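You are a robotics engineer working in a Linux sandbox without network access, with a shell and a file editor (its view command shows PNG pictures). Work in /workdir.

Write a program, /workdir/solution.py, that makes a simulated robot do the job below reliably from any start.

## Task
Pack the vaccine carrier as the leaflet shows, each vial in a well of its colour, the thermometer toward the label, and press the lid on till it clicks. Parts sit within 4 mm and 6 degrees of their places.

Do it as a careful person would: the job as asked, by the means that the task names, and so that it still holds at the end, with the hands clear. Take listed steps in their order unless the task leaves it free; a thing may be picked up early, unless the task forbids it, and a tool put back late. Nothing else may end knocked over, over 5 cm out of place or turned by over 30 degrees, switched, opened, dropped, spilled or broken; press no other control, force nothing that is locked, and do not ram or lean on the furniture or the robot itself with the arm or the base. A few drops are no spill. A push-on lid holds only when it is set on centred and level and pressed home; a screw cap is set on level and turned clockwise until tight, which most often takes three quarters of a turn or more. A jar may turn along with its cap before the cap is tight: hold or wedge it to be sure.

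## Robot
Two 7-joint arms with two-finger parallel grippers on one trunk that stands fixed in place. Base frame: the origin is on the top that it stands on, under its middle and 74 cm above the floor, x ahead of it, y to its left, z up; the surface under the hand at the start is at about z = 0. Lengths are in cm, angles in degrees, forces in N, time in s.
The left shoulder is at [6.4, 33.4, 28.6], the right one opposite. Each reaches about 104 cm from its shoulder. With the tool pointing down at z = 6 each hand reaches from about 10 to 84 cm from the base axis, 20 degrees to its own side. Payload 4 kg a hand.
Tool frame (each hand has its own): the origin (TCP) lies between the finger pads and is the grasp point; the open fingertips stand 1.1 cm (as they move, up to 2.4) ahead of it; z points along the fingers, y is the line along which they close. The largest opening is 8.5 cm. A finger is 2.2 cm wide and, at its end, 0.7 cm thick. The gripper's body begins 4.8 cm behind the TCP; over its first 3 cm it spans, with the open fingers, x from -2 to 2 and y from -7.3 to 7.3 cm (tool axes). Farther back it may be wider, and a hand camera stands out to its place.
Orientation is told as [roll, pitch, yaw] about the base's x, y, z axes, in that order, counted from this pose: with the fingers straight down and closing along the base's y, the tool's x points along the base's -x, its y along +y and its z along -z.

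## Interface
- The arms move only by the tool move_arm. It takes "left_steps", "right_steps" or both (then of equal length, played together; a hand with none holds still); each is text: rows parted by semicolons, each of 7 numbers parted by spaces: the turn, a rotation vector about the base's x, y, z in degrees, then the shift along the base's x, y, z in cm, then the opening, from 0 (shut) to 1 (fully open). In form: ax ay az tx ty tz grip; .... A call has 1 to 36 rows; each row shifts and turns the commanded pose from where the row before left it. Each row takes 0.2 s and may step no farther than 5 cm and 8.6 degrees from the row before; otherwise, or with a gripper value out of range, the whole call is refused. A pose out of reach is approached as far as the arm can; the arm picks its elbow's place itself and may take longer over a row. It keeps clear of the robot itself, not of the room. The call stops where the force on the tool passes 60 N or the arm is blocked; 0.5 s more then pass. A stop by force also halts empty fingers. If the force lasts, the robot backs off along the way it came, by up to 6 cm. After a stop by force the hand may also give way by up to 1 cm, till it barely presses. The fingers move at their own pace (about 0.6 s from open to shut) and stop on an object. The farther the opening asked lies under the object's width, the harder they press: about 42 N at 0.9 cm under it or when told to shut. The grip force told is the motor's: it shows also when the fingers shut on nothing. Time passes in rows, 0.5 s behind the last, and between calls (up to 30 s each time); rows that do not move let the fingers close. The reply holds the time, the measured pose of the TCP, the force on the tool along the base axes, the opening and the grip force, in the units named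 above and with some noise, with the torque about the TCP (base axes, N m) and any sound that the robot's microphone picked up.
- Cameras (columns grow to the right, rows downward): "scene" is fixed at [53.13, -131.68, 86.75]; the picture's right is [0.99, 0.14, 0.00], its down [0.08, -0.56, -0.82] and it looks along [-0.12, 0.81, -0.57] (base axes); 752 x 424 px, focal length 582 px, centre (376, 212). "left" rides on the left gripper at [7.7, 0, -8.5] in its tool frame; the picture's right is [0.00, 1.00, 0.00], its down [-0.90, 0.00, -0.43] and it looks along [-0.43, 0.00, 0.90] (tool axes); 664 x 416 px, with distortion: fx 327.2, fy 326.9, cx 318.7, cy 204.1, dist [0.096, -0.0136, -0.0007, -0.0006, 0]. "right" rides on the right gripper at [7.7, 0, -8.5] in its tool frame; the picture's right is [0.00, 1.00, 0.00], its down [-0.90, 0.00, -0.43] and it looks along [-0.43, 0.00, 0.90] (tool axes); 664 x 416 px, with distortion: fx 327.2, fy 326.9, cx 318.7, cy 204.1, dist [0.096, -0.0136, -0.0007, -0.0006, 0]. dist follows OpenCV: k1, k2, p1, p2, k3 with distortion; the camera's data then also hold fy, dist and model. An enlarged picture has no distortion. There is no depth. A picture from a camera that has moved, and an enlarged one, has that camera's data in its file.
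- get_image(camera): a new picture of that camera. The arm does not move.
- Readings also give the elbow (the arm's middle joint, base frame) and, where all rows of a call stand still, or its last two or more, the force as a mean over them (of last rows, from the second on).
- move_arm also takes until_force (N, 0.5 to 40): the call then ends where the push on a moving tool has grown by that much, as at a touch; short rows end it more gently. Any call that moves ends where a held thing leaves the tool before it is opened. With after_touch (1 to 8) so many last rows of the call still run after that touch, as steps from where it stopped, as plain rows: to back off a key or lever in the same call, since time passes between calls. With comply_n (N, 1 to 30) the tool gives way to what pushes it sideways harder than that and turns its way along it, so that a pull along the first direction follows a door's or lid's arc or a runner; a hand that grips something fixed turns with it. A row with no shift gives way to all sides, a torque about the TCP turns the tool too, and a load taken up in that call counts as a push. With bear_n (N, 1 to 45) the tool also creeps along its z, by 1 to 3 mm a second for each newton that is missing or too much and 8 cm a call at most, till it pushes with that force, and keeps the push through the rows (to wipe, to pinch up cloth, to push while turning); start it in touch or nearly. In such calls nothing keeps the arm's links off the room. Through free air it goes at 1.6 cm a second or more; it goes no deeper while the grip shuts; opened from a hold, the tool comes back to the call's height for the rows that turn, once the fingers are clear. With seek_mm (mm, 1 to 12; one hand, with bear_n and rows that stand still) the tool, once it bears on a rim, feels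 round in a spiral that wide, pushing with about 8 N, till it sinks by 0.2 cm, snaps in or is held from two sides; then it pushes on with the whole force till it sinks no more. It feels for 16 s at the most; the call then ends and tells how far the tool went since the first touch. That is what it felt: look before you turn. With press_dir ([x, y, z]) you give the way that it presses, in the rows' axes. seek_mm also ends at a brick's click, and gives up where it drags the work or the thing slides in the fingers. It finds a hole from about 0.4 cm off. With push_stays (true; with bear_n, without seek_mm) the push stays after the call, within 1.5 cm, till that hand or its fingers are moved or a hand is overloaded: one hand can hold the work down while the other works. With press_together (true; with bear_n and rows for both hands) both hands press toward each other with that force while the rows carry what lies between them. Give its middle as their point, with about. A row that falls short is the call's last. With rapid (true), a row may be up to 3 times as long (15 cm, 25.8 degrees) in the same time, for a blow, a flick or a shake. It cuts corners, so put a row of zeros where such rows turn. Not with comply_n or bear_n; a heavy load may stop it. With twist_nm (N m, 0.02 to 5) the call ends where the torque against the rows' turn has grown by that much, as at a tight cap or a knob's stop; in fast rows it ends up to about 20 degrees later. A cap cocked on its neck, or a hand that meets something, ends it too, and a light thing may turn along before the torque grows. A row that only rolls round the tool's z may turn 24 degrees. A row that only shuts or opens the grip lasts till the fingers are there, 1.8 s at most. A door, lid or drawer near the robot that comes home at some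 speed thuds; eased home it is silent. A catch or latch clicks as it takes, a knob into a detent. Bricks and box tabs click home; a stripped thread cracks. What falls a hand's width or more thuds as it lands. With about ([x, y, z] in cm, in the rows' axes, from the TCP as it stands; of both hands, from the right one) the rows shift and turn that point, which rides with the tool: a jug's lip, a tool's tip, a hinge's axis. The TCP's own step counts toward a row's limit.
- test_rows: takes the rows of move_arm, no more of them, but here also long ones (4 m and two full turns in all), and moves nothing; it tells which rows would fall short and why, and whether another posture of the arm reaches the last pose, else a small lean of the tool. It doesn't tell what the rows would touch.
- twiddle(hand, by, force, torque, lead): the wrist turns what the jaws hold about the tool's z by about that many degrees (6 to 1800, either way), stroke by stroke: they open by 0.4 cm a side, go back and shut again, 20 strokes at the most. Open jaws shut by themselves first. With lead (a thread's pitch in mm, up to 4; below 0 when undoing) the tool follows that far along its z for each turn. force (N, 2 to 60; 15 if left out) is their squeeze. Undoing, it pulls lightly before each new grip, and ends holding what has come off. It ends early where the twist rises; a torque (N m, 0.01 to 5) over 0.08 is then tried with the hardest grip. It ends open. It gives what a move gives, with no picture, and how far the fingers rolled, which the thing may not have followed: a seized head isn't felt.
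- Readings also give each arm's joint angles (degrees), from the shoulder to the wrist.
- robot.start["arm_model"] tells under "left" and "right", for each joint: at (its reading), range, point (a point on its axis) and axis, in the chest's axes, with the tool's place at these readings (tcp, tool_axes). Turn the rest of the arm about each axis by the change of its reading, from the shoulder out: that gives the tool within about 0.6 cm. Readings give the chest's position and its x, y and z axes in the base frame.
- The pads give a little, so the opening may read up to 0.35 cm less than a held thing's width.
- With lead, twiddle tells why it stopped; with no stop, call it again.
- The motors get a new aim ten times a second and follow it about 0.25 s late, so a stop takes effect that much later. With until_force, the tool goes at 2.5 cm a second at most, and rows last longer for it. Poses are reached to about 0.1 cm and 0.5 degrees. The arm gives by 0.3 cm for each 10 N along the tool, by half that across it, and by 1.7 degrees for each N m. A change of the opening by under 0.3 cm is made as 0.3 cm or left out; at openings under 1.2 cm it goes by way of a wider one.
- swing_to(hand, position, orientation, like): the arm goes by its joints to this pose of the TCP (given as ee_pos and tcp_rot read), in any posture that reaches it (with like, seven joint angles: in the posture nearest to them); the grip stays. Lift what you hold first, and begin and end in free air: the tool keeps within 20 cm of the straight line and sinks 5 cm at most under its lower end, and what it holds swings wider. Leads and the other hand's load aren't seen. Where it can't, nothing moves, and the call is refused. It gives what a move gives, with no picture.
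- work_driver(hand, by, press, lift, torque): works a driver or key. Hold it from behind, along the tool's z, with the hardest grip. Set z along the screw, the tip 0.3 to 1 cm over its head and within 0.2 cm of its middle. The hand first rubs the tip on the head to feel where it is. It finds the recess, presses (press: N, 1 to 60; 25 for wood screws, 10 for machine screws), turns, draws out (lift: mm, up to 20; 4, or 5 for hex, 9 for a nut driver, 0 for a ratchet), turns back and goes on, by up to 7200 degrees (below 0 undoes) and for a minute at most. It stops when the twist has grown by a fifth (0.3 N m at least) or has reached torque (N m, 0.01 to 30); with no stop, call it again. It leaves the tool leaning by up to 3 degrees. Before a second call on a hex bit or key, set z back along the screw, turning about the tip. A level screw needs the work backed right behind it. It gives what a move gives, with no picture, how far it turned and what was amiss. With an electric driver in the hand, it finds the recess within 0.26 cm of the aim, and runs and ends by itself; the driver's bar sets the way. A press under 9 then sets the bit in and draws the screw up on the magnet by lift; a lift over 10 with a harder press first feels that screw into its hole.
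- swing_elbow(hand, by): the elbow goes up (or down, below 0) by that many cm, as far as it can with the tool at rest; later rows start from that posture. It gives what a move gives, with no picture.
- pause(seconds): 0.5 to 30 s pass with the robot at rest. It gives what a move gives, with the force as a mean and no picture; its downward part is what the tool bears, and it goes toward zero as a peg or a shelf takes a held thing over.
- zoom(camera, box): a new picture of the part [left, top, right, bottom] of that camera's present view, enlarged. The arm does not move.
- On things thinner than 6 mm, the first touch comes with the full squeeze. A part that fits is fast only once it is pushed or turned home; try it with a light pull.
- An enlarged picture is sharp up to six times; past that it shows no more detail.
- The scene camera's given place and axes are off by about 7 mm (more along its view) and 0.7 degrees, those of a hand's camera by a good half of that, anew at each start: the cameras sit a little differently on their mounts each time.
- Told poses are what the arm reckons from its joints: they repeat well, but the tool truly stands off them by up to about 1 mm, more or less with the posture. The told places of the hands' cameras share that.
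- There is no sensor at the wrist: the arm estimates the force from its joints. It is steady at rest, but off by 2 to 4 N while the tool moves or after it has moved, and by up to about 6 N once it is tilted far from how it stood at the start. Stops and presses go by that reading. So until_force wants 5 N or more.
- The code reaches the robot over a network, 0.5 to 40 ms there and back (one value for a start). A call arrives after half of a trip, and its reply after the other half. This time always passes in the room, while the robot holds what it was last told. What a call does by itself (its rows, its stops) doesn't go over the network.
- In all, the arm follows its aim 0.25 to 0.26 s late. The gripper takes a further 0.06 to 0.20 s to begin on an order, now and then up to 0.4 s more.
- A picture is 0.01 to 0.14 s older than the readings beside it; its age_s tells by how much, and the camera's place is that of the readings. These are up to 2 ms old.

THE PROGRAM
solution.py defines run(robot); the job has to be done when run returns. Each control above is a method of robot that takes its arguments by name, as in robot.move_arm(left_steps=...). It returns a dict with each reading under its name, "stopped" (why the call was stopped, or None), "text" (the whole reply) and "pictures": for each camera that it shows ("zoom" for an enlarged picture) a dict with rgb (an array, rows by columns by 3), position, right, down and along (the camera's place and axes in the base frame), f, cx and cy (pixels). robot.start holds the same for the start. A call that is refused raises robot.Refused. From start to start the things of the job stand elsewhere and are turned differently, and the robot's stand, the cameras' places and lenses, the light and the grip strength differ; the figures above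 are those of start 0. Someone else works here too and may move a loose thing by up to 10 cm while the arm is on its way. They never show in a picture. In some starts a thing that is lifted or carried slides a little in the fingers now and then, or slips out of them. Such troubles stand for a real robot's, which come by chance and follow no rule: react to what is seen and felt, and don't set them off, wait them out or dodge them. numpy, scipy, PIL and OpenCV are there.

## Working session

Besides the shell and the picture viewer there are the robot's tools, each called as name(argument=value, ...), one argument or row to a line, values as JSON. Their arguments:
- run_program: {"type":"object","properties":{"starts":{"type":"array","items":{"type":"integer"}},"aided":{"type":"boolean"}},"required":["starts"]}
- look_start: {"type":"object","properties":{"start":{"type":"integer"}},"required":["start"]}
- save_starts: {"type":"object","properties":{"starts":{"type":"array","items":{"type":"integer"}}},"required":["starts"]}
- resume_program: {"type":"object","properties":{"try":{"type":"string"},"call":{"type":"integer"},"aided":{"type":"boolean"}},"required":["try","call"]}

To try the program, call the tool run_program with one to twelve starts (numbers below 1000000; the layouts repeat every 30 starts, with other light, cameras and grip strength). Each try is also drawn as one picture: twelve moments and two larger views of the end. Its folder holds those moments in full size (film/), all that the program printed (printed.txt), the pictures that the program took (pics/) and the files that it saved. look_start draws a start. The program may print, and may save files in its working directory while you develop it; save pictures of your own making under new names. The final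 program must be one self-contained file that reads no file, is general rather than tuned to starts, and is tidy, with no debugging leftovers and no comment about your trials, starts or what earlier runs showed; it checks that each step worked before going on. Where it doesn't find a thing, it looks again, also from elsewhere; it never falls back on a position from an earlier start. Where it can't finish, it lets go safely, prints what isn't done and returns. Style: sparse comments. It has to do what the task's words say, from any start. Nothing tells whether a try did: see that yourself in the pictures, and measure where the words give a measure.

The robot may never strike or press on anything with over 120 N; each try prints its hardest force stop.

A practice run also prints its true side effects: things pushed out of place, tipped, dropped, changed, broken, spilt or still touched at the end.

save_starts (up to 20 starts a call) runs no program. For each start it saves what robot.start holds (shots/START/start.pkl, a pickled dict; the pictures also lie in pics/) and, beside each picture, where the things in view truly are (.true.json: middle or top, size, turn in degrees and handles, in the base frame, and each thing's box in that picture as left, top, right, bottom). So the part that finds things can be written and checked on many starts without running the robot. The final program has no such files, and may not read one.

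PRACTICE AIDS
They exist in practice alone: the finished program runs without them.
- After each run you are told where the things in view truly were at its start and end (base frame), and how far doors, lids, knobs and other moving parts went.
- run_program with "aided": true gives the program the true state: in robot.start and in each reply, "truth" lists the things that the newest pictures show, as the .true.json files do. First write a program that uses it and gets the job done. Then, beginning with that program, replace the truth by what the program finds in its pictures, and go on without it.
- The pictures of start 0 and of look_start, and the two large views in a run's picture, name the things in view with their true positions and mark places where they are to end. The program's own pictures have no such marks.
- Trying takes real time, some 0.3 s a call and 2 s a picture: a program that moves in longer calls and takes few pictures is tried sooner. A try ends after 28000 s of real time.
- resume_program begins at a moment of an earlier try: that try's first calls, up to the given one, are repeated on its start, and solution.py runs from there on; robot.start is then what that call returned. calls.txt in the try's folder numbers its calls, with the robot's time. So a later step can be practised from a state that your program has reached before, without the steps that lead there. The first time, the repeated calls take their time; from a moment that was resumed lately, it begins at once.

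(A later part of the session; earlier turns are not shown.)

```bash
cd /workdir/dev; cat d_table.py
```

```text
# ---------------------------------------------------------------- the table

WORKSPACE = (35.0, -12.0, 0.0), 50.0
SURROUNDINGS = 60.0


def guesses(kind, rest, period, views, solids, around, count):
    shapes = placed([s for s in kind.shapes if s.colour != 'light' or tilt_of(rest) > 0], rest)
    places = likely_places(shapes, views, at_height(around, 0)[:3, 3], SURROUNDINGS, range(0, period, 15 if period <= 15 else 10), 40, solids)
    return [T @ rest for T in places if spread(T, around) < SURROUNDINGS and clearance(carry(T @ rest, kind.skin), solids, 0) > -1.5][:count]


def amiss(kind, fits):
    return [best for best in fits if not Thing(kind, best.pose).on_table]


def standing(kind, views, solids, wanted, around):
    """Fits of things of this kind that stand on the table."""
    fits = [Thing(kind, T).fit(views, solids, (3, 3, 0.4, 0, 0, 20), reaches=(2.0, 1.5, *REACHES))
            for T in guesses(kind, np.eye(4), kind.period, views, solids, around, wanted + 4)]
    fits = [best for best in fits if abs(best.pose[2, 3]) < 1]
    doubtful = [best.pose for best in fits if kind is ice_pack and 0.4 < best.support < 0.8]
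    return fits + amiss(kind, [Thing(kind, T).fit(views, solids, TUMBLED) for T in doubtful])


def nearest(views, pose, count=5):
    return sorted(views, key=lambda view: np.linalg.norm(view.eye - pose[:3, 3]) + 100 * ~view.shows(pose[None, :3, 3])[0])[:count]


def fallen(kind, views, solids, around):
    """Fits of a thing of this kind that has toppled or landed on something."""
    starts = []
    for tip, height in kind.mishaps:
        rest = shift(z=height) @ turn(x=tip) @ inv(kind.middle)
        for T in guesses(kind, rest, 360 if tip else kind.period, views, solids, around, 2 if kind is ice_pack else 4):
            middle = level(T @ kind.middle)
            leans = itertools.product((0, 90, 180, 270), (25, 55)) if kind is ice_pack else ()
            starts += [T, *(middle @ shift(z=lean / 25) @ turn(z=way) @ turn(x=lean) @ inv(middle) @ T for way, lean in leans)]
    rough = [Thing(kind, T).fit(nearest(views, T), solids, TUMBLED, reaches=(2.5, 2.0, 1.5, 1.0, 0.5)) for T in starts]
    rough = sorted(amiss(kind, rough), key=lambda f: -f.weight)[:3]
    return amiss(kind, [right_way_up(kind, best.pose, nearest(views, best.pose, 9), solids) for best in rough])


def right_way_up(kind, pose, views, solids):
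    """The best fit among the poses that share this one's outline."""
    def merit(best):
        others = [*solids, *placed(kind.shapes, best.pose)]
        shares = [(painted(colour, best.pose @ patch, half, views, others), sign) for colour, patch, half, sign in kind.marks]
        return best.weight + 0.4 * sum(sign * (np.median(seen) - 0.5) for seen, sign in shares if seen)

    turns = {ice_pack: (0, 90, 180, 270), thermometer: (0, 180), vaccine: (0, 180), diluent: (0, 180)}.get(kind, (0,))
    pivot = shift(z=3.7) if kind.period <= 15 else kind.middle
    return max((Thing(kind, pose @ pivot @ turn(y=a) @ inv(pivot)).fit(views, solids, TUMBLED) for a in turns), key=merit)


def accepted(kind, fits, solids, wanted):
    """The best of these fits that several views bear out and that stand free of the solids and of each other."""
    found = []
    for best in sorted(fits, key=lambda f: -f.weight * (1 if tilt_of(f.pose) < 0.01 else 0.8)):
        witnesses = ((best.agreed >= 8) & (best.agreed >= best.seen / 2)).sum()
        taken, skin = [*solids, *(s for thing in found for s in thing.solids)], carry(best.pose, kind.skin)
        free = clearance(skin, taken, 0) > -0.6 and skin[:, 2].min() > -1
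        if len(found) < wanted and witnesses >= 2 and best.support > 0.42 and free:
            found.append(Thing(kind, best.pose))
            log('   found', kind.name, found[-1].middle[:3, 3], tilt_of(best.pose), best.support, witnesses)  #D
        elif best.support > 0.35 and free and len(found) < wanted: log('   passed over', kind.name, (best.pose @ kind.middle)[:3, 3], tilt_of(best.pose), best.support, witnesses)  #D
    return found


def find(kind, views, solids, wanted, around):
    """Where things of this kind stand or lie."""
    fits = standing(kind, views, solids, wanted, around)
    found = accepted(kind, [best for best in fits if best.support > 0.65], solids, wanted)
    while len(found) < wanted:
        taken = [*solids, *(s for thing in found for s in thing.solids)]
        more = accepted(kind, fits + fallen(kind, views, taken, around), taken, 1)
        if not more:
            break
        found += more
    return found


def leaflet_in(points):
    """The landmarks on the one steep plane that rises above the things, a block behind them, and one for the wall that it may hide."""
    high = points[(points[:, 2] > 12) & (points[:, 2] < 40)]
    if len(high) < 12:
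        return np.zeros((0, 3)), []
    a, b, c = high[np.random.default_rng(0).integers(len(high), size=(3, 400))]
    normals = unit(np.cross(b - a, c - a))
    near = np.abs(high @ normals.T - (a * normals).sum(1)) < 0.4
    steep = (np.abs(normals[:, 2]) > 0.15) & (np.abs(normals[:, 2]) < 0.8)
    face = high[near[:, (near.sum(0) * steep).argmax()]]
    face = face[(np.linalg.norm(face[:, None] - face, axis=2) < 6).sum(1) > 3]
    if len(face) < 10:
        return np.zeros((0, 3)), []
    normal = np.linalg.svd(face - face.mean(0), full_matrices=False)[2][2]
    normal *= np.sign(normal[2])
    frame = shift(*face.mean(0)) @ turn(z=heading(normal)) @ turn(y=np.degrees(np.arccos(normal[2])))
    up, along, _ = carry(inv(frame), face).T
    head, foot = up.min() - 2.5, frame[2, 3] / -frame[2, 0]
    # The end nearer to the robot is the one that is seen well.
    middle = along.min() + 21.2 if frame[:2, 1] @ frame[:2, 3] > 0 else along.max() - 21.2
    back = level(frame @ shift(head))
    return face, [block(foot - head, 46, -3, 0, (foot + head) / 2, middle).moved(frame), block(40, 240, -40, 60, -22).moved(back)]


class Table:
    """What is known of the things and of what stands around them."""

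    def __init__(self, arms):
        self.fixtures = MAST + [b for arm in arms for b in arm.base]
        self.landmarks = np.array([arm.shoulder for arm in arms])
        self.packed, self.loose, self.vacated = [], [], []
        self.leaflet, self.wall, self.racks, self.fence = [], [], [], None

    def solids(self, *without):
        return self.fixtures + self.leaflet + [s for t in self.packed + self.loose if t not in without for s in t.solids]

    def holder(self, kind):
        return next(t for t in self.packed if t.kind is kind)

    def place_of(self, seat):
        return self.holder(seat.holder).pose @ seat.pose

    def move_carrier(self, pose):
        change = pose @ inv(self.holder(carrier).pose)
        for thing in self.packed:
            thing.pose = change @ thing.pose

    def track_carrier(self, views, in_hand=()):
        pose = self.holder(carrier).pose
        shapes = [s.moved(inv(pose)) for thing in self.packed for s in thing.solids]
        best = fit(shapes, pose, views, (1, 1, 0, 0, 0, 5), self.solids(*self.packed) + list(in_hand), reaches=REACHES[1:])
        log('   carrier', (inv(pose) @ best.pose)[:2, 3], rotvec(inv(pose) @ best.pose)[2], best.support, best.agreed)  #D
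        if best.support < 0.4:
            return False
        self.move_carrier(best.pose)
        return True

    def refind_carrier(self, views):
        """Follows a carrier that has been moved; one that cannot be seen is taken to be covered."""
        old = self.holder(carrier).pose
        for T in likely_places(CARRIER, views, *WORKSPACE, range(0, 90, 6), 3):
            best = fit(CARRIER, T, views, STANDING, reaches=(2.0, *REACHES))
            if best.support > 0.4:
                self.move_carrier(min((best.pose @ turn(z=a) for a in range(0, 360, 90)), key=lambda P: apart(P, old)[1]))
                return

    def audit(self, seats, views, leniency):
        """Books the seats that are well filled, and returns the things that sit askew in theirs."""
        askew = []
        for seat in [seat for seat in seats if seat.kind is not lid]:
            kind, place = seat.kind, self.place_of(seat)
            thing = Thing(kind, place)
            if kind.period <= 15:
                cap = painted(kind.shapes[0].colour, place @ shift(z=kind.height), (0.45, 0.45), views, self.solids())
                present = min(cap, default=0) > 0.75
                log('   audit', kind.name, cap and np.array(cap), 'TRUE', err(kind, place))  #D
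            else:
                best = thing.fit(views, self.solids(), (1, 1, 0, 0, 0, 10), reaches=REACHES[1:])
                present, thing.pose = best.support > 0.5, best.pose
                log('   audit', kind.name, (inv(place) @ best.pose)[:2, 3], rotvec(inv(place) @ best.pose)[2], best.support, best.seen, 'TRUE', err(kind, place))  #D
            gap, angle = apart(thing.pose, place)
            if present and gap < leniency * (0.3 if kind in (insert, foam) else 0.6) and angle < leniency * 4.5:
                self.packed.append(thing)
                seats.remove(seat)
            elif present:
                askew.append(thing)
        return askew

    def take_stock(self, views, known):
        """Finds the loose things anew and returns the kinds of which some were not found."""
        around = self.holder(carrier).pose
        if not self.leaflet:
            face, blocks = leaflet_in(landmarks(views))
            self.leaflet, self.wall, self.landmarks = blocks[:1], blocks[1:], np.vstack([self.landmarks, face])
        self.loose, missing = list(known), []
        for kind in (lid, ice_pack, insert, foam, thermometer, vaccine, diluent):
            wanted = kind.count - sum(t.kind is kind for t in self.packed + known)
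            found = find(kind, views, self.solids(), wanted, around) if wanted else []
            self.loose += found
            if len(found) < wanted:
                missing.append(kind)
        self.landmarks = np.vstack([self.landmarks, *(t.pose[:3, 3] for t in self.loose + self.packed if t.upright)])
        self.fence = ConvexHull(self.landmarks[:, :2]).equations
        self.find_rack(views)
        return missing

    def find_rack(self, views):
        """Where things hide a part of the rack, its place is in doubt by whole slots."""
        others = self.solids(*(t for t in self.loose if t.kind is ice_pack))
        racks = [RACK[0].moved(T) for T in likely_places(RACK, views, self.holder(carrier).pose[:3, 3], SURROUNDINGS, range(0, 180, 4), 12)]
        racks = [rack for rack in racks if clearance(rack.skin(), others, 0) > -1][:3]
        hidden = any(clearance(t.middle[None, :3, 3], racks) < 4 for t in self.loose if t.kind is ice_pack)
        self.racks = racks if hidden else racks[:1]

    def overreach(self, points):
        """How far these points stand out of the area that is known to be free of walls."""
        if self.fence is None:
            return 0.0
        return max(0.0, (points[:, :2] @ self.fence[:, :2].T + self.fence[:, 2]).max() - 7)
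```

```bash
cd /workdir/dev; cat e_plan.py
```

```text
# ---------------------------------------------------------------- planning

CRUISE = 24.0
FINGER_ROOM = 1.6
SNUG = -0.25                # the hand's model is a little larger than the hand


@dataclass
class Plan:
    merit: float
    arm: Arm
    thing: Thing
    grip: Grip
    grasp: np.ndarray
    opening: float
    seat: Seat = None
    in_seat: np.ndarray = None


def backed(T, distance):
    """The pose moved as nearly upward as the plane between the fingers allows."""
    return shift(*distance * unit([0, 0, 1] - T[2, 1] * T[:3, 1])) @ T


def entry(T):
    """Where the hand begins its way down to this pose: straight above it, unless it leans far."""
    return at_height(T @ shift(z=-15 * (tilt_of(T @ DOWN) > 28)), CRUISE)


def ease(table, arms, T, opening, obstacles, least):
    """For each arm that can come down to this pose, how comfortably it does so."""
    hand = carry(T, hand_points(opening))
    slack = {arm: min(arm.slack(T), arm.slack(entry(T))) for arm in arms}
    if max(slack.values()) < 2 or hand[:, 2].min() < 0.1:
        return {}
    room = 2.5
    for pose in (T, backed(T, 3), backed(T, 6), *straight(backed(T, 6), entry(T), 9)):
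        room = clearance(carry(pose, hand_points(opening)), obstacles, room)
        if room < least:
            return {}
    merit = -2.0 / (room - least + 0.3) + 0.3 * clearance(hand, table.leaflet, 5.0) - 0.25 * table.overreach(hand)
    return {arm: merit + 0.08 * min(s, 18) for arm, s in slack.items() if s >= 2}


def pickings(table, arms, thing, T, span):
    """Arm, opening and merit for taking the thing at this pose; the fingers open less in a tight spot."""
    obstacles = table.solids(thing) + table.racks * (not thing.upright)
    for room, least, cost in ((FINGER_ROOM, 0.0, 0), (0.8, SNUG, 6)):
        eases = ease(table, arms, T, span + room, obstacles, least)
        if eases:
            return [(arm, span + room, merit - cost + 3.0 * (arm.side == 'right')) for arm, merit in eases.items()]
    return []


def plans(table, arms, things, seats):
    """The ways to bring one of the things to one of the seats, best first. A plan without a seat
    only stands a thing up or takes it out of a tight spot, so that it can be gripped anew."""
    ways = []
    for kind in dict.fromkeys(thing.kind for thing in things):
        for rank, grip in enumerate(kind.grips):
            grasps, puts = {facing: kind.grasp(grip, facing) for facing in range(0, 360, kind.facing)}, []
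            for seat, (facing, G) in itertools.product([s for s in seats if s.kind is kind and not grip.width], grasps.items()):
                eases = ease(table, arms, shift(z=grip.short) @ table.place_of(seat) @ G, kind.width, table.solids(*things), SNUG)
                puts += [(seat, facing, arm, 0.5 * (merit - grip.short) - kind.choosy * rank) for arm, merit in eases.items()]
            for thing, (facing, G) in itertools.product([t for t in things if t.kind is kind], grasps.items()):
                if abs((thing.pose @ G)[2, 1]) > (0.8 if kind is ice_pack else 0.35 if kind.period > 15 else 0.14):
                    continue
                for arm, opening, merit in pickings(table, arms, thing, thing.pose @ G, kind.span(grip)):
                    ways += [Plan(merit + more, arm, thing, grip, G, opening, seat, turn(z=final - facing))
                             for seat, final, by, more in puts if by is arm and (final - facing) % kind.period == 0]
                    if table.vacated and not thing.regripped:
                        ways.append(Plan(merit - 5.0 - 0.1 * rank, arm, thing, grip, G, opening))
    return sorted(ways, key=lambda plan: -plan.merit)


def resting_place(table, arm, thing, in_hand):
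    """The roomiest pose, among the places that things have left, at which the held thing can be set down."""
    def comfort(pose):
        room = clearance(carry(pose, thing.kind.skin), table.solids(), 10.0)
        eases = ease(table, [arm], pose @ inv(in_hand), round(arm.width + 1, 1), table.solids(), 0.0)
        return eases[arm] + 0.4 * room - 0.1 * tilt_of(pose) if eases and room > 1 else -np.inf

    others = [spot @ turn(z=a) for spot in table.vacated for a in range(0, 360, 30) if thing.kind is not lid]
    return max([thing.pose, *others], key=comfort)


def way(table, arm, A, B, points):
    """The path from A to B that best keeps the points, given in the tool's frame, clear; None if none does."""
    obstacles = table.solids()

    def strain(path):
        room = min(clearance(carry(T, points), obstacles, 2.5) for T in path)
        return (np.inf if room < least else 2.5 - room + 0.4 * max(0, 2 - min(arm.slack(T) for T in path))
                + 0.3 * max(table.overreach(carry(T, points)) for T in path))

    def options():
        direct = arm.route(A, B)
        yield direct
        yield from (arm.route(A, B, turning) for turning in ((0.5, 1), (0, 0.5)))
        middle, aside = direct[len(direct) // 2], unit(np.cross(B[:3, 3] - A[:3, 3], [0, 0, 1]))
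        for up, out in ((0, 12), (0, -12), (14, 0), (14, 12), (14, -12)):
            via = shift(*(out * aside + [0, 0, up])) @ middle
            yield arm.route(A, via) + arm.route(via, B)
        for hub in (carry(thing.pose, [0, 0, 30]) for thing in table.packed[:1]):
            first, second = (shift(*(hub - T[:3, 3])) @ T for T in (A, B))
            yield arm.route(A, first) + arm.route(first, second) + arm.route(second, B)

    least = min(0.5, *(clearance(carry(T, points), obstacles) - 0.3 for T in (A, B)))
    unavoidable, tried = strain([A, B]), []
    for path in options():
        tried.append((strain(path) + 0.1 * len(tried), path))
        if tried[-1][0] < unavoidable + 0.1 * len(tried) + 0.1:
            break
    cost, path = min(tried, key=lambda option: option[0])
    log('   way', len(tried), unavoidable, [round(float(t[0]), 1) for t in tried]) if cost > 1.2 else 0  #D
    return path if cost < unavoidable + 4 else None


def vantage(table, arm, point, distance, bearing, lean, leeway):
    """A pose from which the hand's camera looks at the point, from near this bearing, or None."""
    for offset in sorted(range(-leeway, leeway + 1, 15), key=abs):
        T = shift(*point) @ tool(bearing + 180 + offset, lean) @ shift(*-carry(arm.lens, [0, 0, distance]))
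        hand = carry(T, hand_points(FULL_OPENING))
        if arm.slack(T) > 4 and clearance(hand, table.solids()) > 3 and (clearance(hand, table.wall) > 0 or not table.overreach(hand)):
            return T
    return None


# ---------------------------------------------------------------- a toppled ice pack
# It is too wide for the fingers, so it is dragged to a free place and tipped up onto its foot.

FOOTPRINT = block(9.5, 10.5, 0.5, 2.3, corner=0.5).skin()
DRAG_OPENING = 6.4


def lying(thing):
    """The level frame on the table under the pack, with x pointing from its cap to its foot."""
    return shift(*thing.middle[:2, 3]) @ turn(z=heading(-thing.pose[:3, 2]))


@lru_cache
def raising(facing):
    """The poses, in that frame, that come up to the pack, tip it up and leave it. One open finger
    hooks the cap end while the other presses the foot end down, and the pack rolls on its round edge."""
    def hand(angle, lag, depth, lead):
        radius, span = 0.53, FULL_OPENING * turn(y=lag)[:3, 0]
        hook = [radius - 1.0 - span[0], 0, 2.8 + span[2] - radius]
        axis = shift(5.0 - radius + radius * np.radians(angle) + lead, 0, radius - depth) @ turn(y=angle)
        return (shift(*carry(axis, hook)) @ turn(y=min(angle - lag, 58)) @ shift(FULL_OPENING / 2)
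                @ tool(facing) @ shift(z=-tip_depth(FULL_OPENING)))

    rows, *columns = np.transpose([(0, 0, 3, 0, 0), (2, 0, 3, 0.9, 0.27), (5, 0, 12.2, 0.9, 0.27), (7, 7, 12.2, 0.9, 0.77),
                                   (15, 40, 12.2, 0.9, 0.77), (21, 62, 12.2, 0.35, 0.4), (29, 94, 12.2, 0.3, 0.4)])
    tipping = [hand(*(np.interp(row, rows, column) for column in columns)) for row in range(30)]
    leaving = [shift(x, 0, z) @ tipping[-1] for x, z in ((0, 0.7), (0.4, 1.6), (1.5, 3), (2.5, 6), (3, 10), (3, 14))]
    return [hand(0, 3, -0.2, lead) for lead in (-1.0, -0.7, -0.35, 0)], tipping, leaving


def raiser(arms, place, obstacles, margin):
    """The arm and the facing with which a pack that lies here can be tipped up, or None."""
    for arm, facing in itertools.product(arms, (90, -90)):
        coming, tipping, leaving = raising(facing)
        poses = [place @ T for T in (leaving[-1], *tipping[::-4], coming[0], shift(z=8) @ coming[0], entry(coming[0]))]
        if (all(arm.slack(T) > 3 + 4 * margin for T in poses)
                and clearance(carry(place @ shift(4), FOOTPRINT), obstacles, 3) > 0.2 + margin
                and all(clearance(carry(T, hand_points(FULL_OPENING)), obstacles, 3) > 0.2 + margin for T in poses)):
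            return arm, facing
    return None


def dragger(arms, places, height, obstacles):
    """The arm, and its pose relative to the pack, that can drag it through these places, or None."""
    for lean, arm, facing in itertools.product((0, 15, -15, 28, -28), arms, (0, 180, 90, 270)):
        G = shift(z=height + 1.1 * abs(np.sin(np.radians(lean)))) @ tool(facing, lean) @ shift(z=-tip_depth(DRAG_OPENING))
        poses = [entry(places[0] @ G), shift(z=8) @ places[0] @ G, *(place @ G for place in places), entry(places[-1] @ G)]
        if all(arm.slack(T) > 3 for T in poses) and all(clearance(carry(T, hand_points(DRAG_OPENING)), obstacles, 1) > 0.3 for T in poses):
            return arm, G
    return None


def drag_for(table, arms, thing, obstacles, flat):
    """Arm, hold, and the places of a straight drag and of a turn, that bring the pack to where it can be
    tipped up. Failing that, or if it rests on something, they bring it into the open."""
    here = lying(thing)
    height = thing.middle[2, 3] + 1.4 / max(abs(thing.pose[2, 1]), 0.5)
    touched = [b for b in obstacles if b.distance(carry(here, FOOTPRINT)).min() < 0.3]
    others = [b for b in obstacles if b not in touched]

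    def room(place, blocks):
        return clearance(carry(place, FOOTPRINT), blocks, 4)

    def passable(place):
        middles = carry(np.eye(4), [[*here[:2, 3], 1.4], [*place[:2, 3], 1.4]])
        return (room(place, others) > 0.2 and all(np.diff(b.distance(middles)) > -0.1 for b in touched)
                and table.overreach(middles[1:]) <= table.overreach(middles[:1]))

    lines = [[here]]
    for bearing in range(0, 360, 15):
        ray = [shift(*distance * turn(z=bearing)[:3, 0]) @ here for distance in range(0, 32, 2)]
        ray = [here, *itertools.takewhile(passable, ray[1:])]
        lines += [ray[:end] for end in range(2, len(ray) + 1, 1 + (len(ray) > 6))]
    lines = [(line, room(line[-1], obstacles)) for line in sorted(lines, key=len)]
    for line, free in lines * flat:
        arcs = [list(itertools.takewhile(lambda T: room(T, obstacles) > 0.2, (line[-1] @ turn(z=a) for a in range(0, 225 * sign, 15 * sign))))
                for sign in (1, -1)]
        for arc in sorted((arc[:end + 1] for arc in arcs for end in range(len(arc))), key=len):
            hold = raiser(arms, arc[-1], obstacles, 1.2) and dragger(arms, line + arc, height, obstacles)
            if hold:
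                return *hold, line, arc
    for line, free in sorted(lines[1:], key=lambda option: 0.3 * len(option[0]) - option[1]):
        hold = free > 0.5 and dragger(arms, line, height, obstacles)
        if hold:
            return *hold, line, line[-1:]
    raise Setback('the toppled ice pack is boxed in')
```

```bash
cd /workdir/dev; cat f_job.py
```

```text
# ---------------------------------------------------------------- the job

REST_BEARING = {'left': -55, 'right': -10}
SWEEPS = {'right': ((25, 10), (-15, 12), (-15, 34), (10, 42), (35, 36), (65, 26), (65, 5)),
          'left': ((-55, 10), (-75, 25), (-45, 30), (-30, 5))}
NUDGES = ((0, 0), (0, 0), (0.12, 0), (-0.12, 0), (0, 0.12), (0, -0.12))


class Job:
    def __init__(self, robot):
        self.arm, self.idle = Arm(robot, 'right'), Arm(robot, 'left')
        self.table = Table([self.arm, self.idle])
        self.open_seats = [list(step) for step in STEPS]
        self.held, self.in_hand, self.setbacks = None, None, 0

    def must(self, stopped=None):
        """Raises a setback if the held thing is gone or the move was stopped."""
        if self.held and (self.arm.dropped or self.arm.width < self.held.kind.width - 0.6):
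            name, self.held = self.held.kind.name, None
            log('   dropped at', self.arm.pose[:3, 3], self.arm.heard[-300:].split('heard')[1:])  #D
            raise Setback(f'the {name} slipped out of the fingers')
        if stopped:
            raise Setback(f'the {self.arm.side} arm was stopped: {stopped}')

    def travel(self, T):
        arm = self.arm
        points = hand_points(arm.opening)
        if self.held:
            points = np.vstack([points, carry(self.in_hand, self.held.kind.skin)])
        path = way(self.table, arm, arm.pose, T, points)
        self.must(arm.follow(path) if path else 'there is no free way')

    def withdraw(self):
        """Leaves for cruising height by the way that the hand came."""
        pose = self.arm.pose
        if pose[2, 3] < CRUISE - 0.5:
            up = at_height(pose, min(pose[2, 3] + 6, CRUISE))
            self.must(self.arm.follow(straight(pose, up, 2.0) + straight(up, entry(pose), 3.0)))

    def get_ready(self):
        for arm in (self.arm, self.idle):
            home = arm.polar(REST_BEARING[arm.side], 34, 42, 100 if arm.sign * arm.joints[6] < 0 else 260)
            arm.line(at_height(arm.pose, 42))
            arm.line(shift(*(home[:3, 3] - arm.pose[:3, 3])) @ arm.pose)
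            self.must(arm.swing(home))
        self.arm, self.idle = self.idle, self.arm
        self.change_arms(wake=False)

    def change_arms(self, wake=True):
        """Folds the working arm up out of the way and takes the other one."""
        self.withdraw()
        self.travel(self.arm.polar(REST_BEARING[self.arm.side], 36, 36))
        self.must(self.arm.swing(self.arm.polar(REST_BEARING[self.arm.side], 18, 63, 180, 80)))
        self.arm, self.idle = self.idle, self.arm
        if wake:
            self.must(self.arm.swing(self.arm.polar(REST_BEARING[self.arm.side], 36, 36)))
            if not self.arm.calibrated:
                self.study_carrier([])

    def views_from(self, poses):
        self.arm.opening = FULL_OPENING
        views = []
        for T in poses:
            self.travel(T)
            views.append(self.arm.look())
        return views

    def views_of(self, point, distance, bearings, lean):
        poses = [vantage(self.table, self.arm, point, distance, bearing, lean) for bearing in bearings]
        return self.views_from(sorted((T for T in poses if T is not None), key=lambda T: self.arm.posture(T)[4]))

    def sweep(self, turned=0):
        return self.views_from([self.arm.polar(bearing + turned, 28, 40, 180, outward - abs(turned) / 2)
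                                for bearing, outward in SWEEPS[self.arm.side]])

    def study_carrier(self, views):
        """Looks at the carrier from all sides, which also calibrates the hand's camera."""
        table, arm = self.table, self.arm
        pose = table.holder(carrier).pose
        top, away = carry(pose, [0, 0, 9]), heading(pose[:3, 3] - arm.shoulder)
        views = views + self.views_of(top, 44, heading(pose[:3, 0]) + np.arange(0, 360, 90), -10)
        views += self.views_of(top, 27, (away + 90, away - 90), 10)
        shapes = [s.moved(inv(pose)) for thing in table.packed for s in thing.solids]
        best = calibrate(arm, shapes, pose, views, table.solids(*table.packed))
        log('calibrated', arm.side, best.pose[:3, 3], best.support, arm.mount[:3, 3], rotvec(arm.mount))  #D
        if best.support < 0.4:
            raise Setback('the carrier is not where it seemed to be')
        arm.calibrated = True
        table.move_carrier(best.pose)
        return views

    def find_carrier(self, views):
        table = self.table
        places = likely_places(CARRIER, views, *WORKSPACE, range(0, 90, 6), 3)
        if not places:
            raise Setback('the carrier is not to be seen')
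        pose = max((fit(CARRIER, T, views, STANDING, reaches=(2.0, *REACHES)) for T in places), key=lambda f: f.agreed.sum()).pose
        if table.packed:
            old = table.holder(carrier).pose
            table.move_carrier(min((pose @ turn(z=a) for a in range(0, 360, 90)), key=lambda T: apart(T, old)[1]))
            return self.study_carrier(views)
        table.packed = [Thing(carrier, pose)]
        try:
            views = self.study_carrier(views)
            sides = [table.holder(carrier).pose @ turn(z=a) for a in range(0, 360, 90)]
            reds = [redness(side, views, table.solids()) for side in sides]
            log('label', np.array(reds))  #D
            if max(reds) < 0.06:
                raise Setback("the carrier's label is not to be seen")
        except Setback:
            table.packed = []
            raise
        table.move_carrier(sides[np.argmax(reds)])
        return views

    def survey(self):
        """Finds the carrier and everything that is still to be packed."""
        table = self.table
        self.withdraw()
        if self.arm.side == 'left':
            self.change_arms()
        table.loose, views = [], self.sweep()
        if not (table.packed and table.track_carrier(views)):
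            views = self.find_carrier(views)
        if table.take_stock(views):
            views += self.sweep(turned=-15)
            if table.take_stock(views):
                self.change_arms()
                table.take_stock(views + self.sweep())
        log('stock', [(t.kind.name, *t.pose[:3, 3].round(1).tolist()) for t in table.loose], len(table.leaflet))  #D

    def feasible(self, plan):
        arm, table, thing = self.arm, self.table, plan.thing
        arm.opening = thing.kind.width + FINGER_ROOM
        points, pick = hand_points(arm.opening), thing.pose @ plan.grasp
        legs = [way(table, arm, arm.pose, entry(pick), points), [pick]]
        if plan.seat:
            put = shift(z=plan.grip.short) @ table.place_of(plan.seat) @ plan.in_seat @ plan.grasp
            points = np.vstack([points, carry(inv(plan.grasp), thing.kind.skin)])
            legs += [[entry(pick)], way(table, arm, entry(pick), entry(put), points), [put]]
        return all(legs) and arm.reaches([T for leg in legs for T in leg[::-4][::-1]])

    def choose(self, seats):
        """The best plan that the arm can carry out."""
        table = self.table
        things = [t for t in table.loose if t.kind in {seat.kind for seat in seats}]
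        if not things:
            raise Setback(f'no {seats[0].kind.name} is to be seen')
        ways = plans(table, [self.arm, self.idle], things, seats)
        for side in dict.fromkeys(plan.arm.side for plan in ways):
            if side != self.arm.side:
                self.change_arms()
            for plan in [plan for plan in ways if plan.arm is self.arm][:25]:
                if self.feasible(plan):
                    log('== plan', plan.thing.kind.name, plan.thing.pose[:3, 3], side, plan.merit, ways.index(plan), 'lean', plan.grip.lean, plan.grip.aside, '' if plan.seat else 'STAGE')  #D
                    return plan
        raise Setback(f'the {things[0].kind.name} cannot be reached')

    def sight(self, thing):
        """Checks that the thing and its neighbours still stand where they stood, and refines its pose."""
        table, view = self.table, self.arm.look()
        best = thing.fit([view], table.solids(thing), reaches=REACHES[1:])
        gap, angle = apart(best.pose, thing.pose)
        log('   sight', gap, angle, best.support, best.seen, err(thing.kind, best.pose))  #D
        if best.support < 0.4 or gap > 1.2 or angle > 10:
            raise Setback(f'the {thing.kind.name} has been moved')
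        thing.pose = best.pose
        for other in table.loose:
            if other is not thing and spread(other.pose, thing.pose) < 25 and not self.setbacks:
                best = other.fit([view], table.solids(other), reaches=REACHES[1:])
                log('   neighbour', other.kind.name, best.support, best.seen) if best.support < .3 and best.seen[0] > 12 else 0  #D
                if best.seen[0] > 20 and best.support < 0.1:
                    raise Setback(f'the {other.kind.name} has been moved')

    def pick(self, plan):
        arm, table, thing, kind = self.arm, self.table, plan.thing, plan.thing.kind
        arm.opening = kind.width + FINGER_ROOM
        self.travel(entry(thing.pose @ plan.grasp))
        self.sight(thing)
        above = shift(z=kind.height - plan.grasp[2, 3] + 4.5)
        self.must(arm.line(above @ thing.pose @ plan.grasp, until_force=10))
        self.sight(thing)
        self.must(arm.settle(above @ thing.pose @ plan.grasp))
        self.must(arm.line(thing.pose @ plan.grasp, step=0.5, until_force=8))
        self.must(arm.settle(thing.pose @ plan.grasp, gap=0.08))
        self.must(arm.set_fingers(kind.shut_to))
        log('   grip', arm.width, arm.squeeze)  #D
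        if abs(arm.width - kind.width) > 0.45:
            raise Setback(f'the fingers did not close on the {kind.name}')
        shapes = self.gripped_shapes(kind, inv(plan.grasp))
        # Held by its handle, the lid shows no edge that tells its place along the handle.
        doubt = (0.5 * (kind is not lid), 0.5, 0, 0, 0, 5 * (kind.period > 15))
        best = fit(shapes, thing.pose, [arm.look()], doubt, table.solids(thing), reaches=REACHES[1:])
        log('   gripped', (inv(thing.pose @ plan.grasp) @ best.pose @ plan.grasp)[:3, 3], best.support, best.seen, err(kind, best.pose))  #D
        if best.support < 0.3:
            raise Setback(f'the {kind.name} does not sit well in the fingers')
        table.loose.remove(thing)
        thing.pose = best.pose
        self.held, self.in_hand = thing, inv(arm.pose) @ best.pose
        self.withdraw()

    def gripped_shapes(self, kind, in_hand):
        """Foam narrows along the line on which the fingers close."""
        if kind is not foam:
            return kind.shapes
        scale = 1 + np.abs(in_hand[1, :3]) * (min(self.arm.width + 0.06, kind.width) / kind.width - 1)
        return [replace(s, half=tuple(s.half * scale)) for s in kind.shapes]

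    def align(self, plan, loosely):
        """Measures the held thing and its seat in one picture, and returns the tool's pose that unites them."""
        arm, table, thing = self.arm, self.table, self.held
        view, shapes = arm.look(), self.gripped_shapes(thing.kind, self.in_hand)
        pads = arm.pose @ shift(z=tip_depth(arm.width) - 0.8)
        frame = shift(*pads[:3, 3]) @ turn(z=yaw_of(pads))
        spin = 10 if thing.kind is insert else 0.3 * (thing.kind.period > 15)
        doubt = (0.4, 0.2, 1.0, 0.5, 4, spin) if loosely else (0.08, 0.3 if thing.kind is foam else 0.08, 1.0, 0.2, 0.7, spin)
        free = np.array([thing.kind is not lid, 1, 1, 1, 1, 1])
        best = fit(shapes, arm.pose @ self.in_hand, [view], free * doubt, table.solids(), frame, REACHES[1:])
        if best.support < 0.55:
            wider = fit(shapes, arm.pose @ self.in_hand, [view], free * (0.6, 0.3, 1.5, 2, 10, 2 * spin), table.solids(), frame)
            best = wider if wider.support > best.support + 0.1 else best
        d = inv(frame) @ best.pose @ inv(arm.pose @ self.in_hand) @ frame; log('   in hand', d[:3, 3], rotvec(d), best.support, best.seen, 'w', arm.width, err(thing.kind, best.pose))  #D
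        if best.support < 0.3:
            raise Setback(f'the {thing.kind.name} has shifted in the fingers')
        self.in_hand = inv(arm.pose) @ best.pose
        if thing.kind is not lid and not table.track_carrier([view], placed(shapes, best.pose)):
            raise Setback('the carrier has been moved')
        if plan.seat.holder is insert:
            holder = table.holder(insert)
            wells = holder.fit([view], table.solids(holder) + placed(shapes, best.pose), (0.1, 0.1, 0, 0, 0, 1), reaches=REACHES[3:])
            log('   wells', (inv(holder.pose) @ wells.pose)[:2, 3], rotvec(inv(holder.pose) @ wells.pose)[2], wells.support, wells.seen)  #D
            holder.pose = wells.pose
        return table.place_of(plan.seat) @ plan.in_seat @ inv(self.in_hand)

    def lower(self, goal, beyond, enough):
        """Feels its way down to `beyond` below the goal and tells whether it came within `enough` of it."""
        arm = self.arm
        for force in (6, 9):
            start = at_height(goal, arm.pose[2, 3])
            near = at_height(goal, min(start[2, 3], goal[2, 3] + 2.6))
            arm.follow(straight(start, near, 0.4) + straight(near, shift(z=-beyond) @ goal, 0.18), until_force=force)
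            log('   lower', force, arm.pose[2, 3] - goal[2, 3], (arm.pose[:2, 3] - goal[:2, 3]), arm.force, 'w', arm.width)  #D
            self.must()
            if arm.pose[2, 3] - goal[2, 3] < enough:
                return True
        return False

    def put(self, plan):
        arm, table, thing, seat = self.arm, self.table, self.held, plan.seat
        goal = table.place_of(seat) @ plan.in_seat @ inv(self.in_hand)
        self.travel(entry(goal))
        lift = shift(z=(14.2 if thing.kind is lid else 12.8) - table.place_of(seat)[2, 3])
        for attempt, nudge in enumerate(NUDGES):
            self.must(arm.line(lift @ goal, step=2.0) or arm.settle(lift @ goal, gap=0.1))
            goal = shift(*(table.place_of(seat)[:3, :2] @ nudge)) @ self.align(plan, attempt > 0)
            self.must(arm.settle(lift @ goal, gap=0.025, angle=0.15))
            beyond = 0.15 if thing.kind is foam else 0.8
            if plan.grip.short:
                beyond = min(beyond, goal[2, 3] - (table.place_of(seat) @ plan.grasp)[2, 3] - plan.grip.short)
            if self.lower(goal, max(beyond, -1.15), 1.35 if plan.grip.short else 0.7):
                break
        else:
            raise Setback(f'the {thing.kind.name} does not go into its place')
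        if thing.kind is lid:
            self.press_lid()
        thing.pose = table.place_of(seat) @ plan.in_seat
        self.let_go()

    def set_aside(self):
        thing = self.held
        self.withdraw()
        pose = resting_place(self.table, self.arm, thing, self.in_hand)
        log('   aside', pose[:3, 3])  #D
        self.travel(entry(pose @ inv(self.in_hand)))
        self.must(self.arm.line(shift(z=6) @ pose @ inv(self.in_hand), step=2.0))
        if not self.lower(pose @ inv(self.in_hand), 1.5, 1.5):
            raise Setback(f'the {thing.kind.name} cannot be set down')
        thing.pose, thing.regripped = pose, True
        self.table.loose.append(thing)
        self.let_go()

    def press_lid(self):
        arm = self.arm
        arm.heard = ''
        for force in (32, 40):
            arm.line(shift(z=-2.2) @ arm.pose, step=0.1, until_force=force)
            log('   press', force, arm.pose[:3, 3], arm.force, 'snap' in arm.heard)  #D
            if 'heard: snap' in arm.heard:
                return
        raise Setback('the lid did not click')

    def let_go(self):
        kind, self.held = self.held.kind, None
        self.arm.set_fingers(kind.width + (1.4 if kind in (foam, lid) else 0.6))
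        self.must(self.arm.line(self.arm.pose @ shift(z=-3), step=1.0))
        self.withdraw()

    def sits_well(self, thing, seat):
        arm, table = self.arm, self.table
        arm.set_fingers(FULL_OPENING)
        view = arm.look()
        if thing.kind is not lid:
            table.track_carrier([view], thing.solids)
        best = thing.fit([view], table.solids(), (1, 1, 0, 0, 0, 10), reaches=REACHES[1:])
        off = inv(table.place_of(seat)) @ best.pose
        gap, angle = np.linalg.norm(off[:2, 3]), abs(wrap(heading(off[:3, 0]), thing.kind.period)) * (thing.kind.period > 15)
        log('   inspect', off[:2, 3], angle, best.support, best.seen, 'TRUE', err(thing.kind, table.place_of(seat)))  #D
        if best.support < 0.35:
            raise Setback(f'the {thing.kind.name} is not to be seen in its place')
        thing.pose = best.pose
        return thing.kind is not insert or (gap < 0.28 and angle < 3.5)

    def pack(self, plan):
        table, thing = self.table, plan.thing
        place = shift(*thing.pose[:2, 3])
        for last in (False, False, True):
            self.pick(plan)
            self.put(plan)
            if self.sits_well(thing, plan.seat) or last:
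                break
            table.loose.append(thing)
        table.packed.append(thing)
        # Ice packs may have stood in a rack.
        if thing.kind is not ice_pack:
            table.vacated.append(place)

    def free_the_hand(self):
        if self.held:
            self.set_aside()
        elif self.arm.opening < self.arm.width - 0.05 or self.arm.opening < 1.6:
            self.arm.set_fingers(self.arm.width + FINGER_ROOM)
        self.withdraw()

    def work(self):
        self.get_ready()
        for seats in self.open_seats:
            surveyed = bool(self.table.loose)
            while seats:
                try:
                    if not surveyed:
                        self.free_the_hand()
                        self.survey()
                        surveyed = True
                    plan = self.choose(seats)
                    if plan.seat:
                        self.pack(plan)
                        seats.remove(plan.seat)
                        self.setbacks = 0
                    else:
                        self.pick(plan)
                        self.set_aside()
                except (Setback, self.arm.robot.Refused) as setback:
                    print(f'Setback: {setback}.')
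                    log('SETBACK', setback); self.arm.look()  #D
                    self.setbacks, surveyed = self.setbacks + 1, False
                    if self.setbacks > 2:
                        raise


def run(robot):
    job = Job(robot)
    try:
        job.work()
        print('The carrier is packed and its lid has clicked shut.')
    except (Setback, robot.Refused):
        print('Giving up. Not packed:', ', '.join(seat.kind.name for seats in job.open_seats for seat in seats))
        with suppress(Setback, robot.Refused):
            job.free_the_hand()
```

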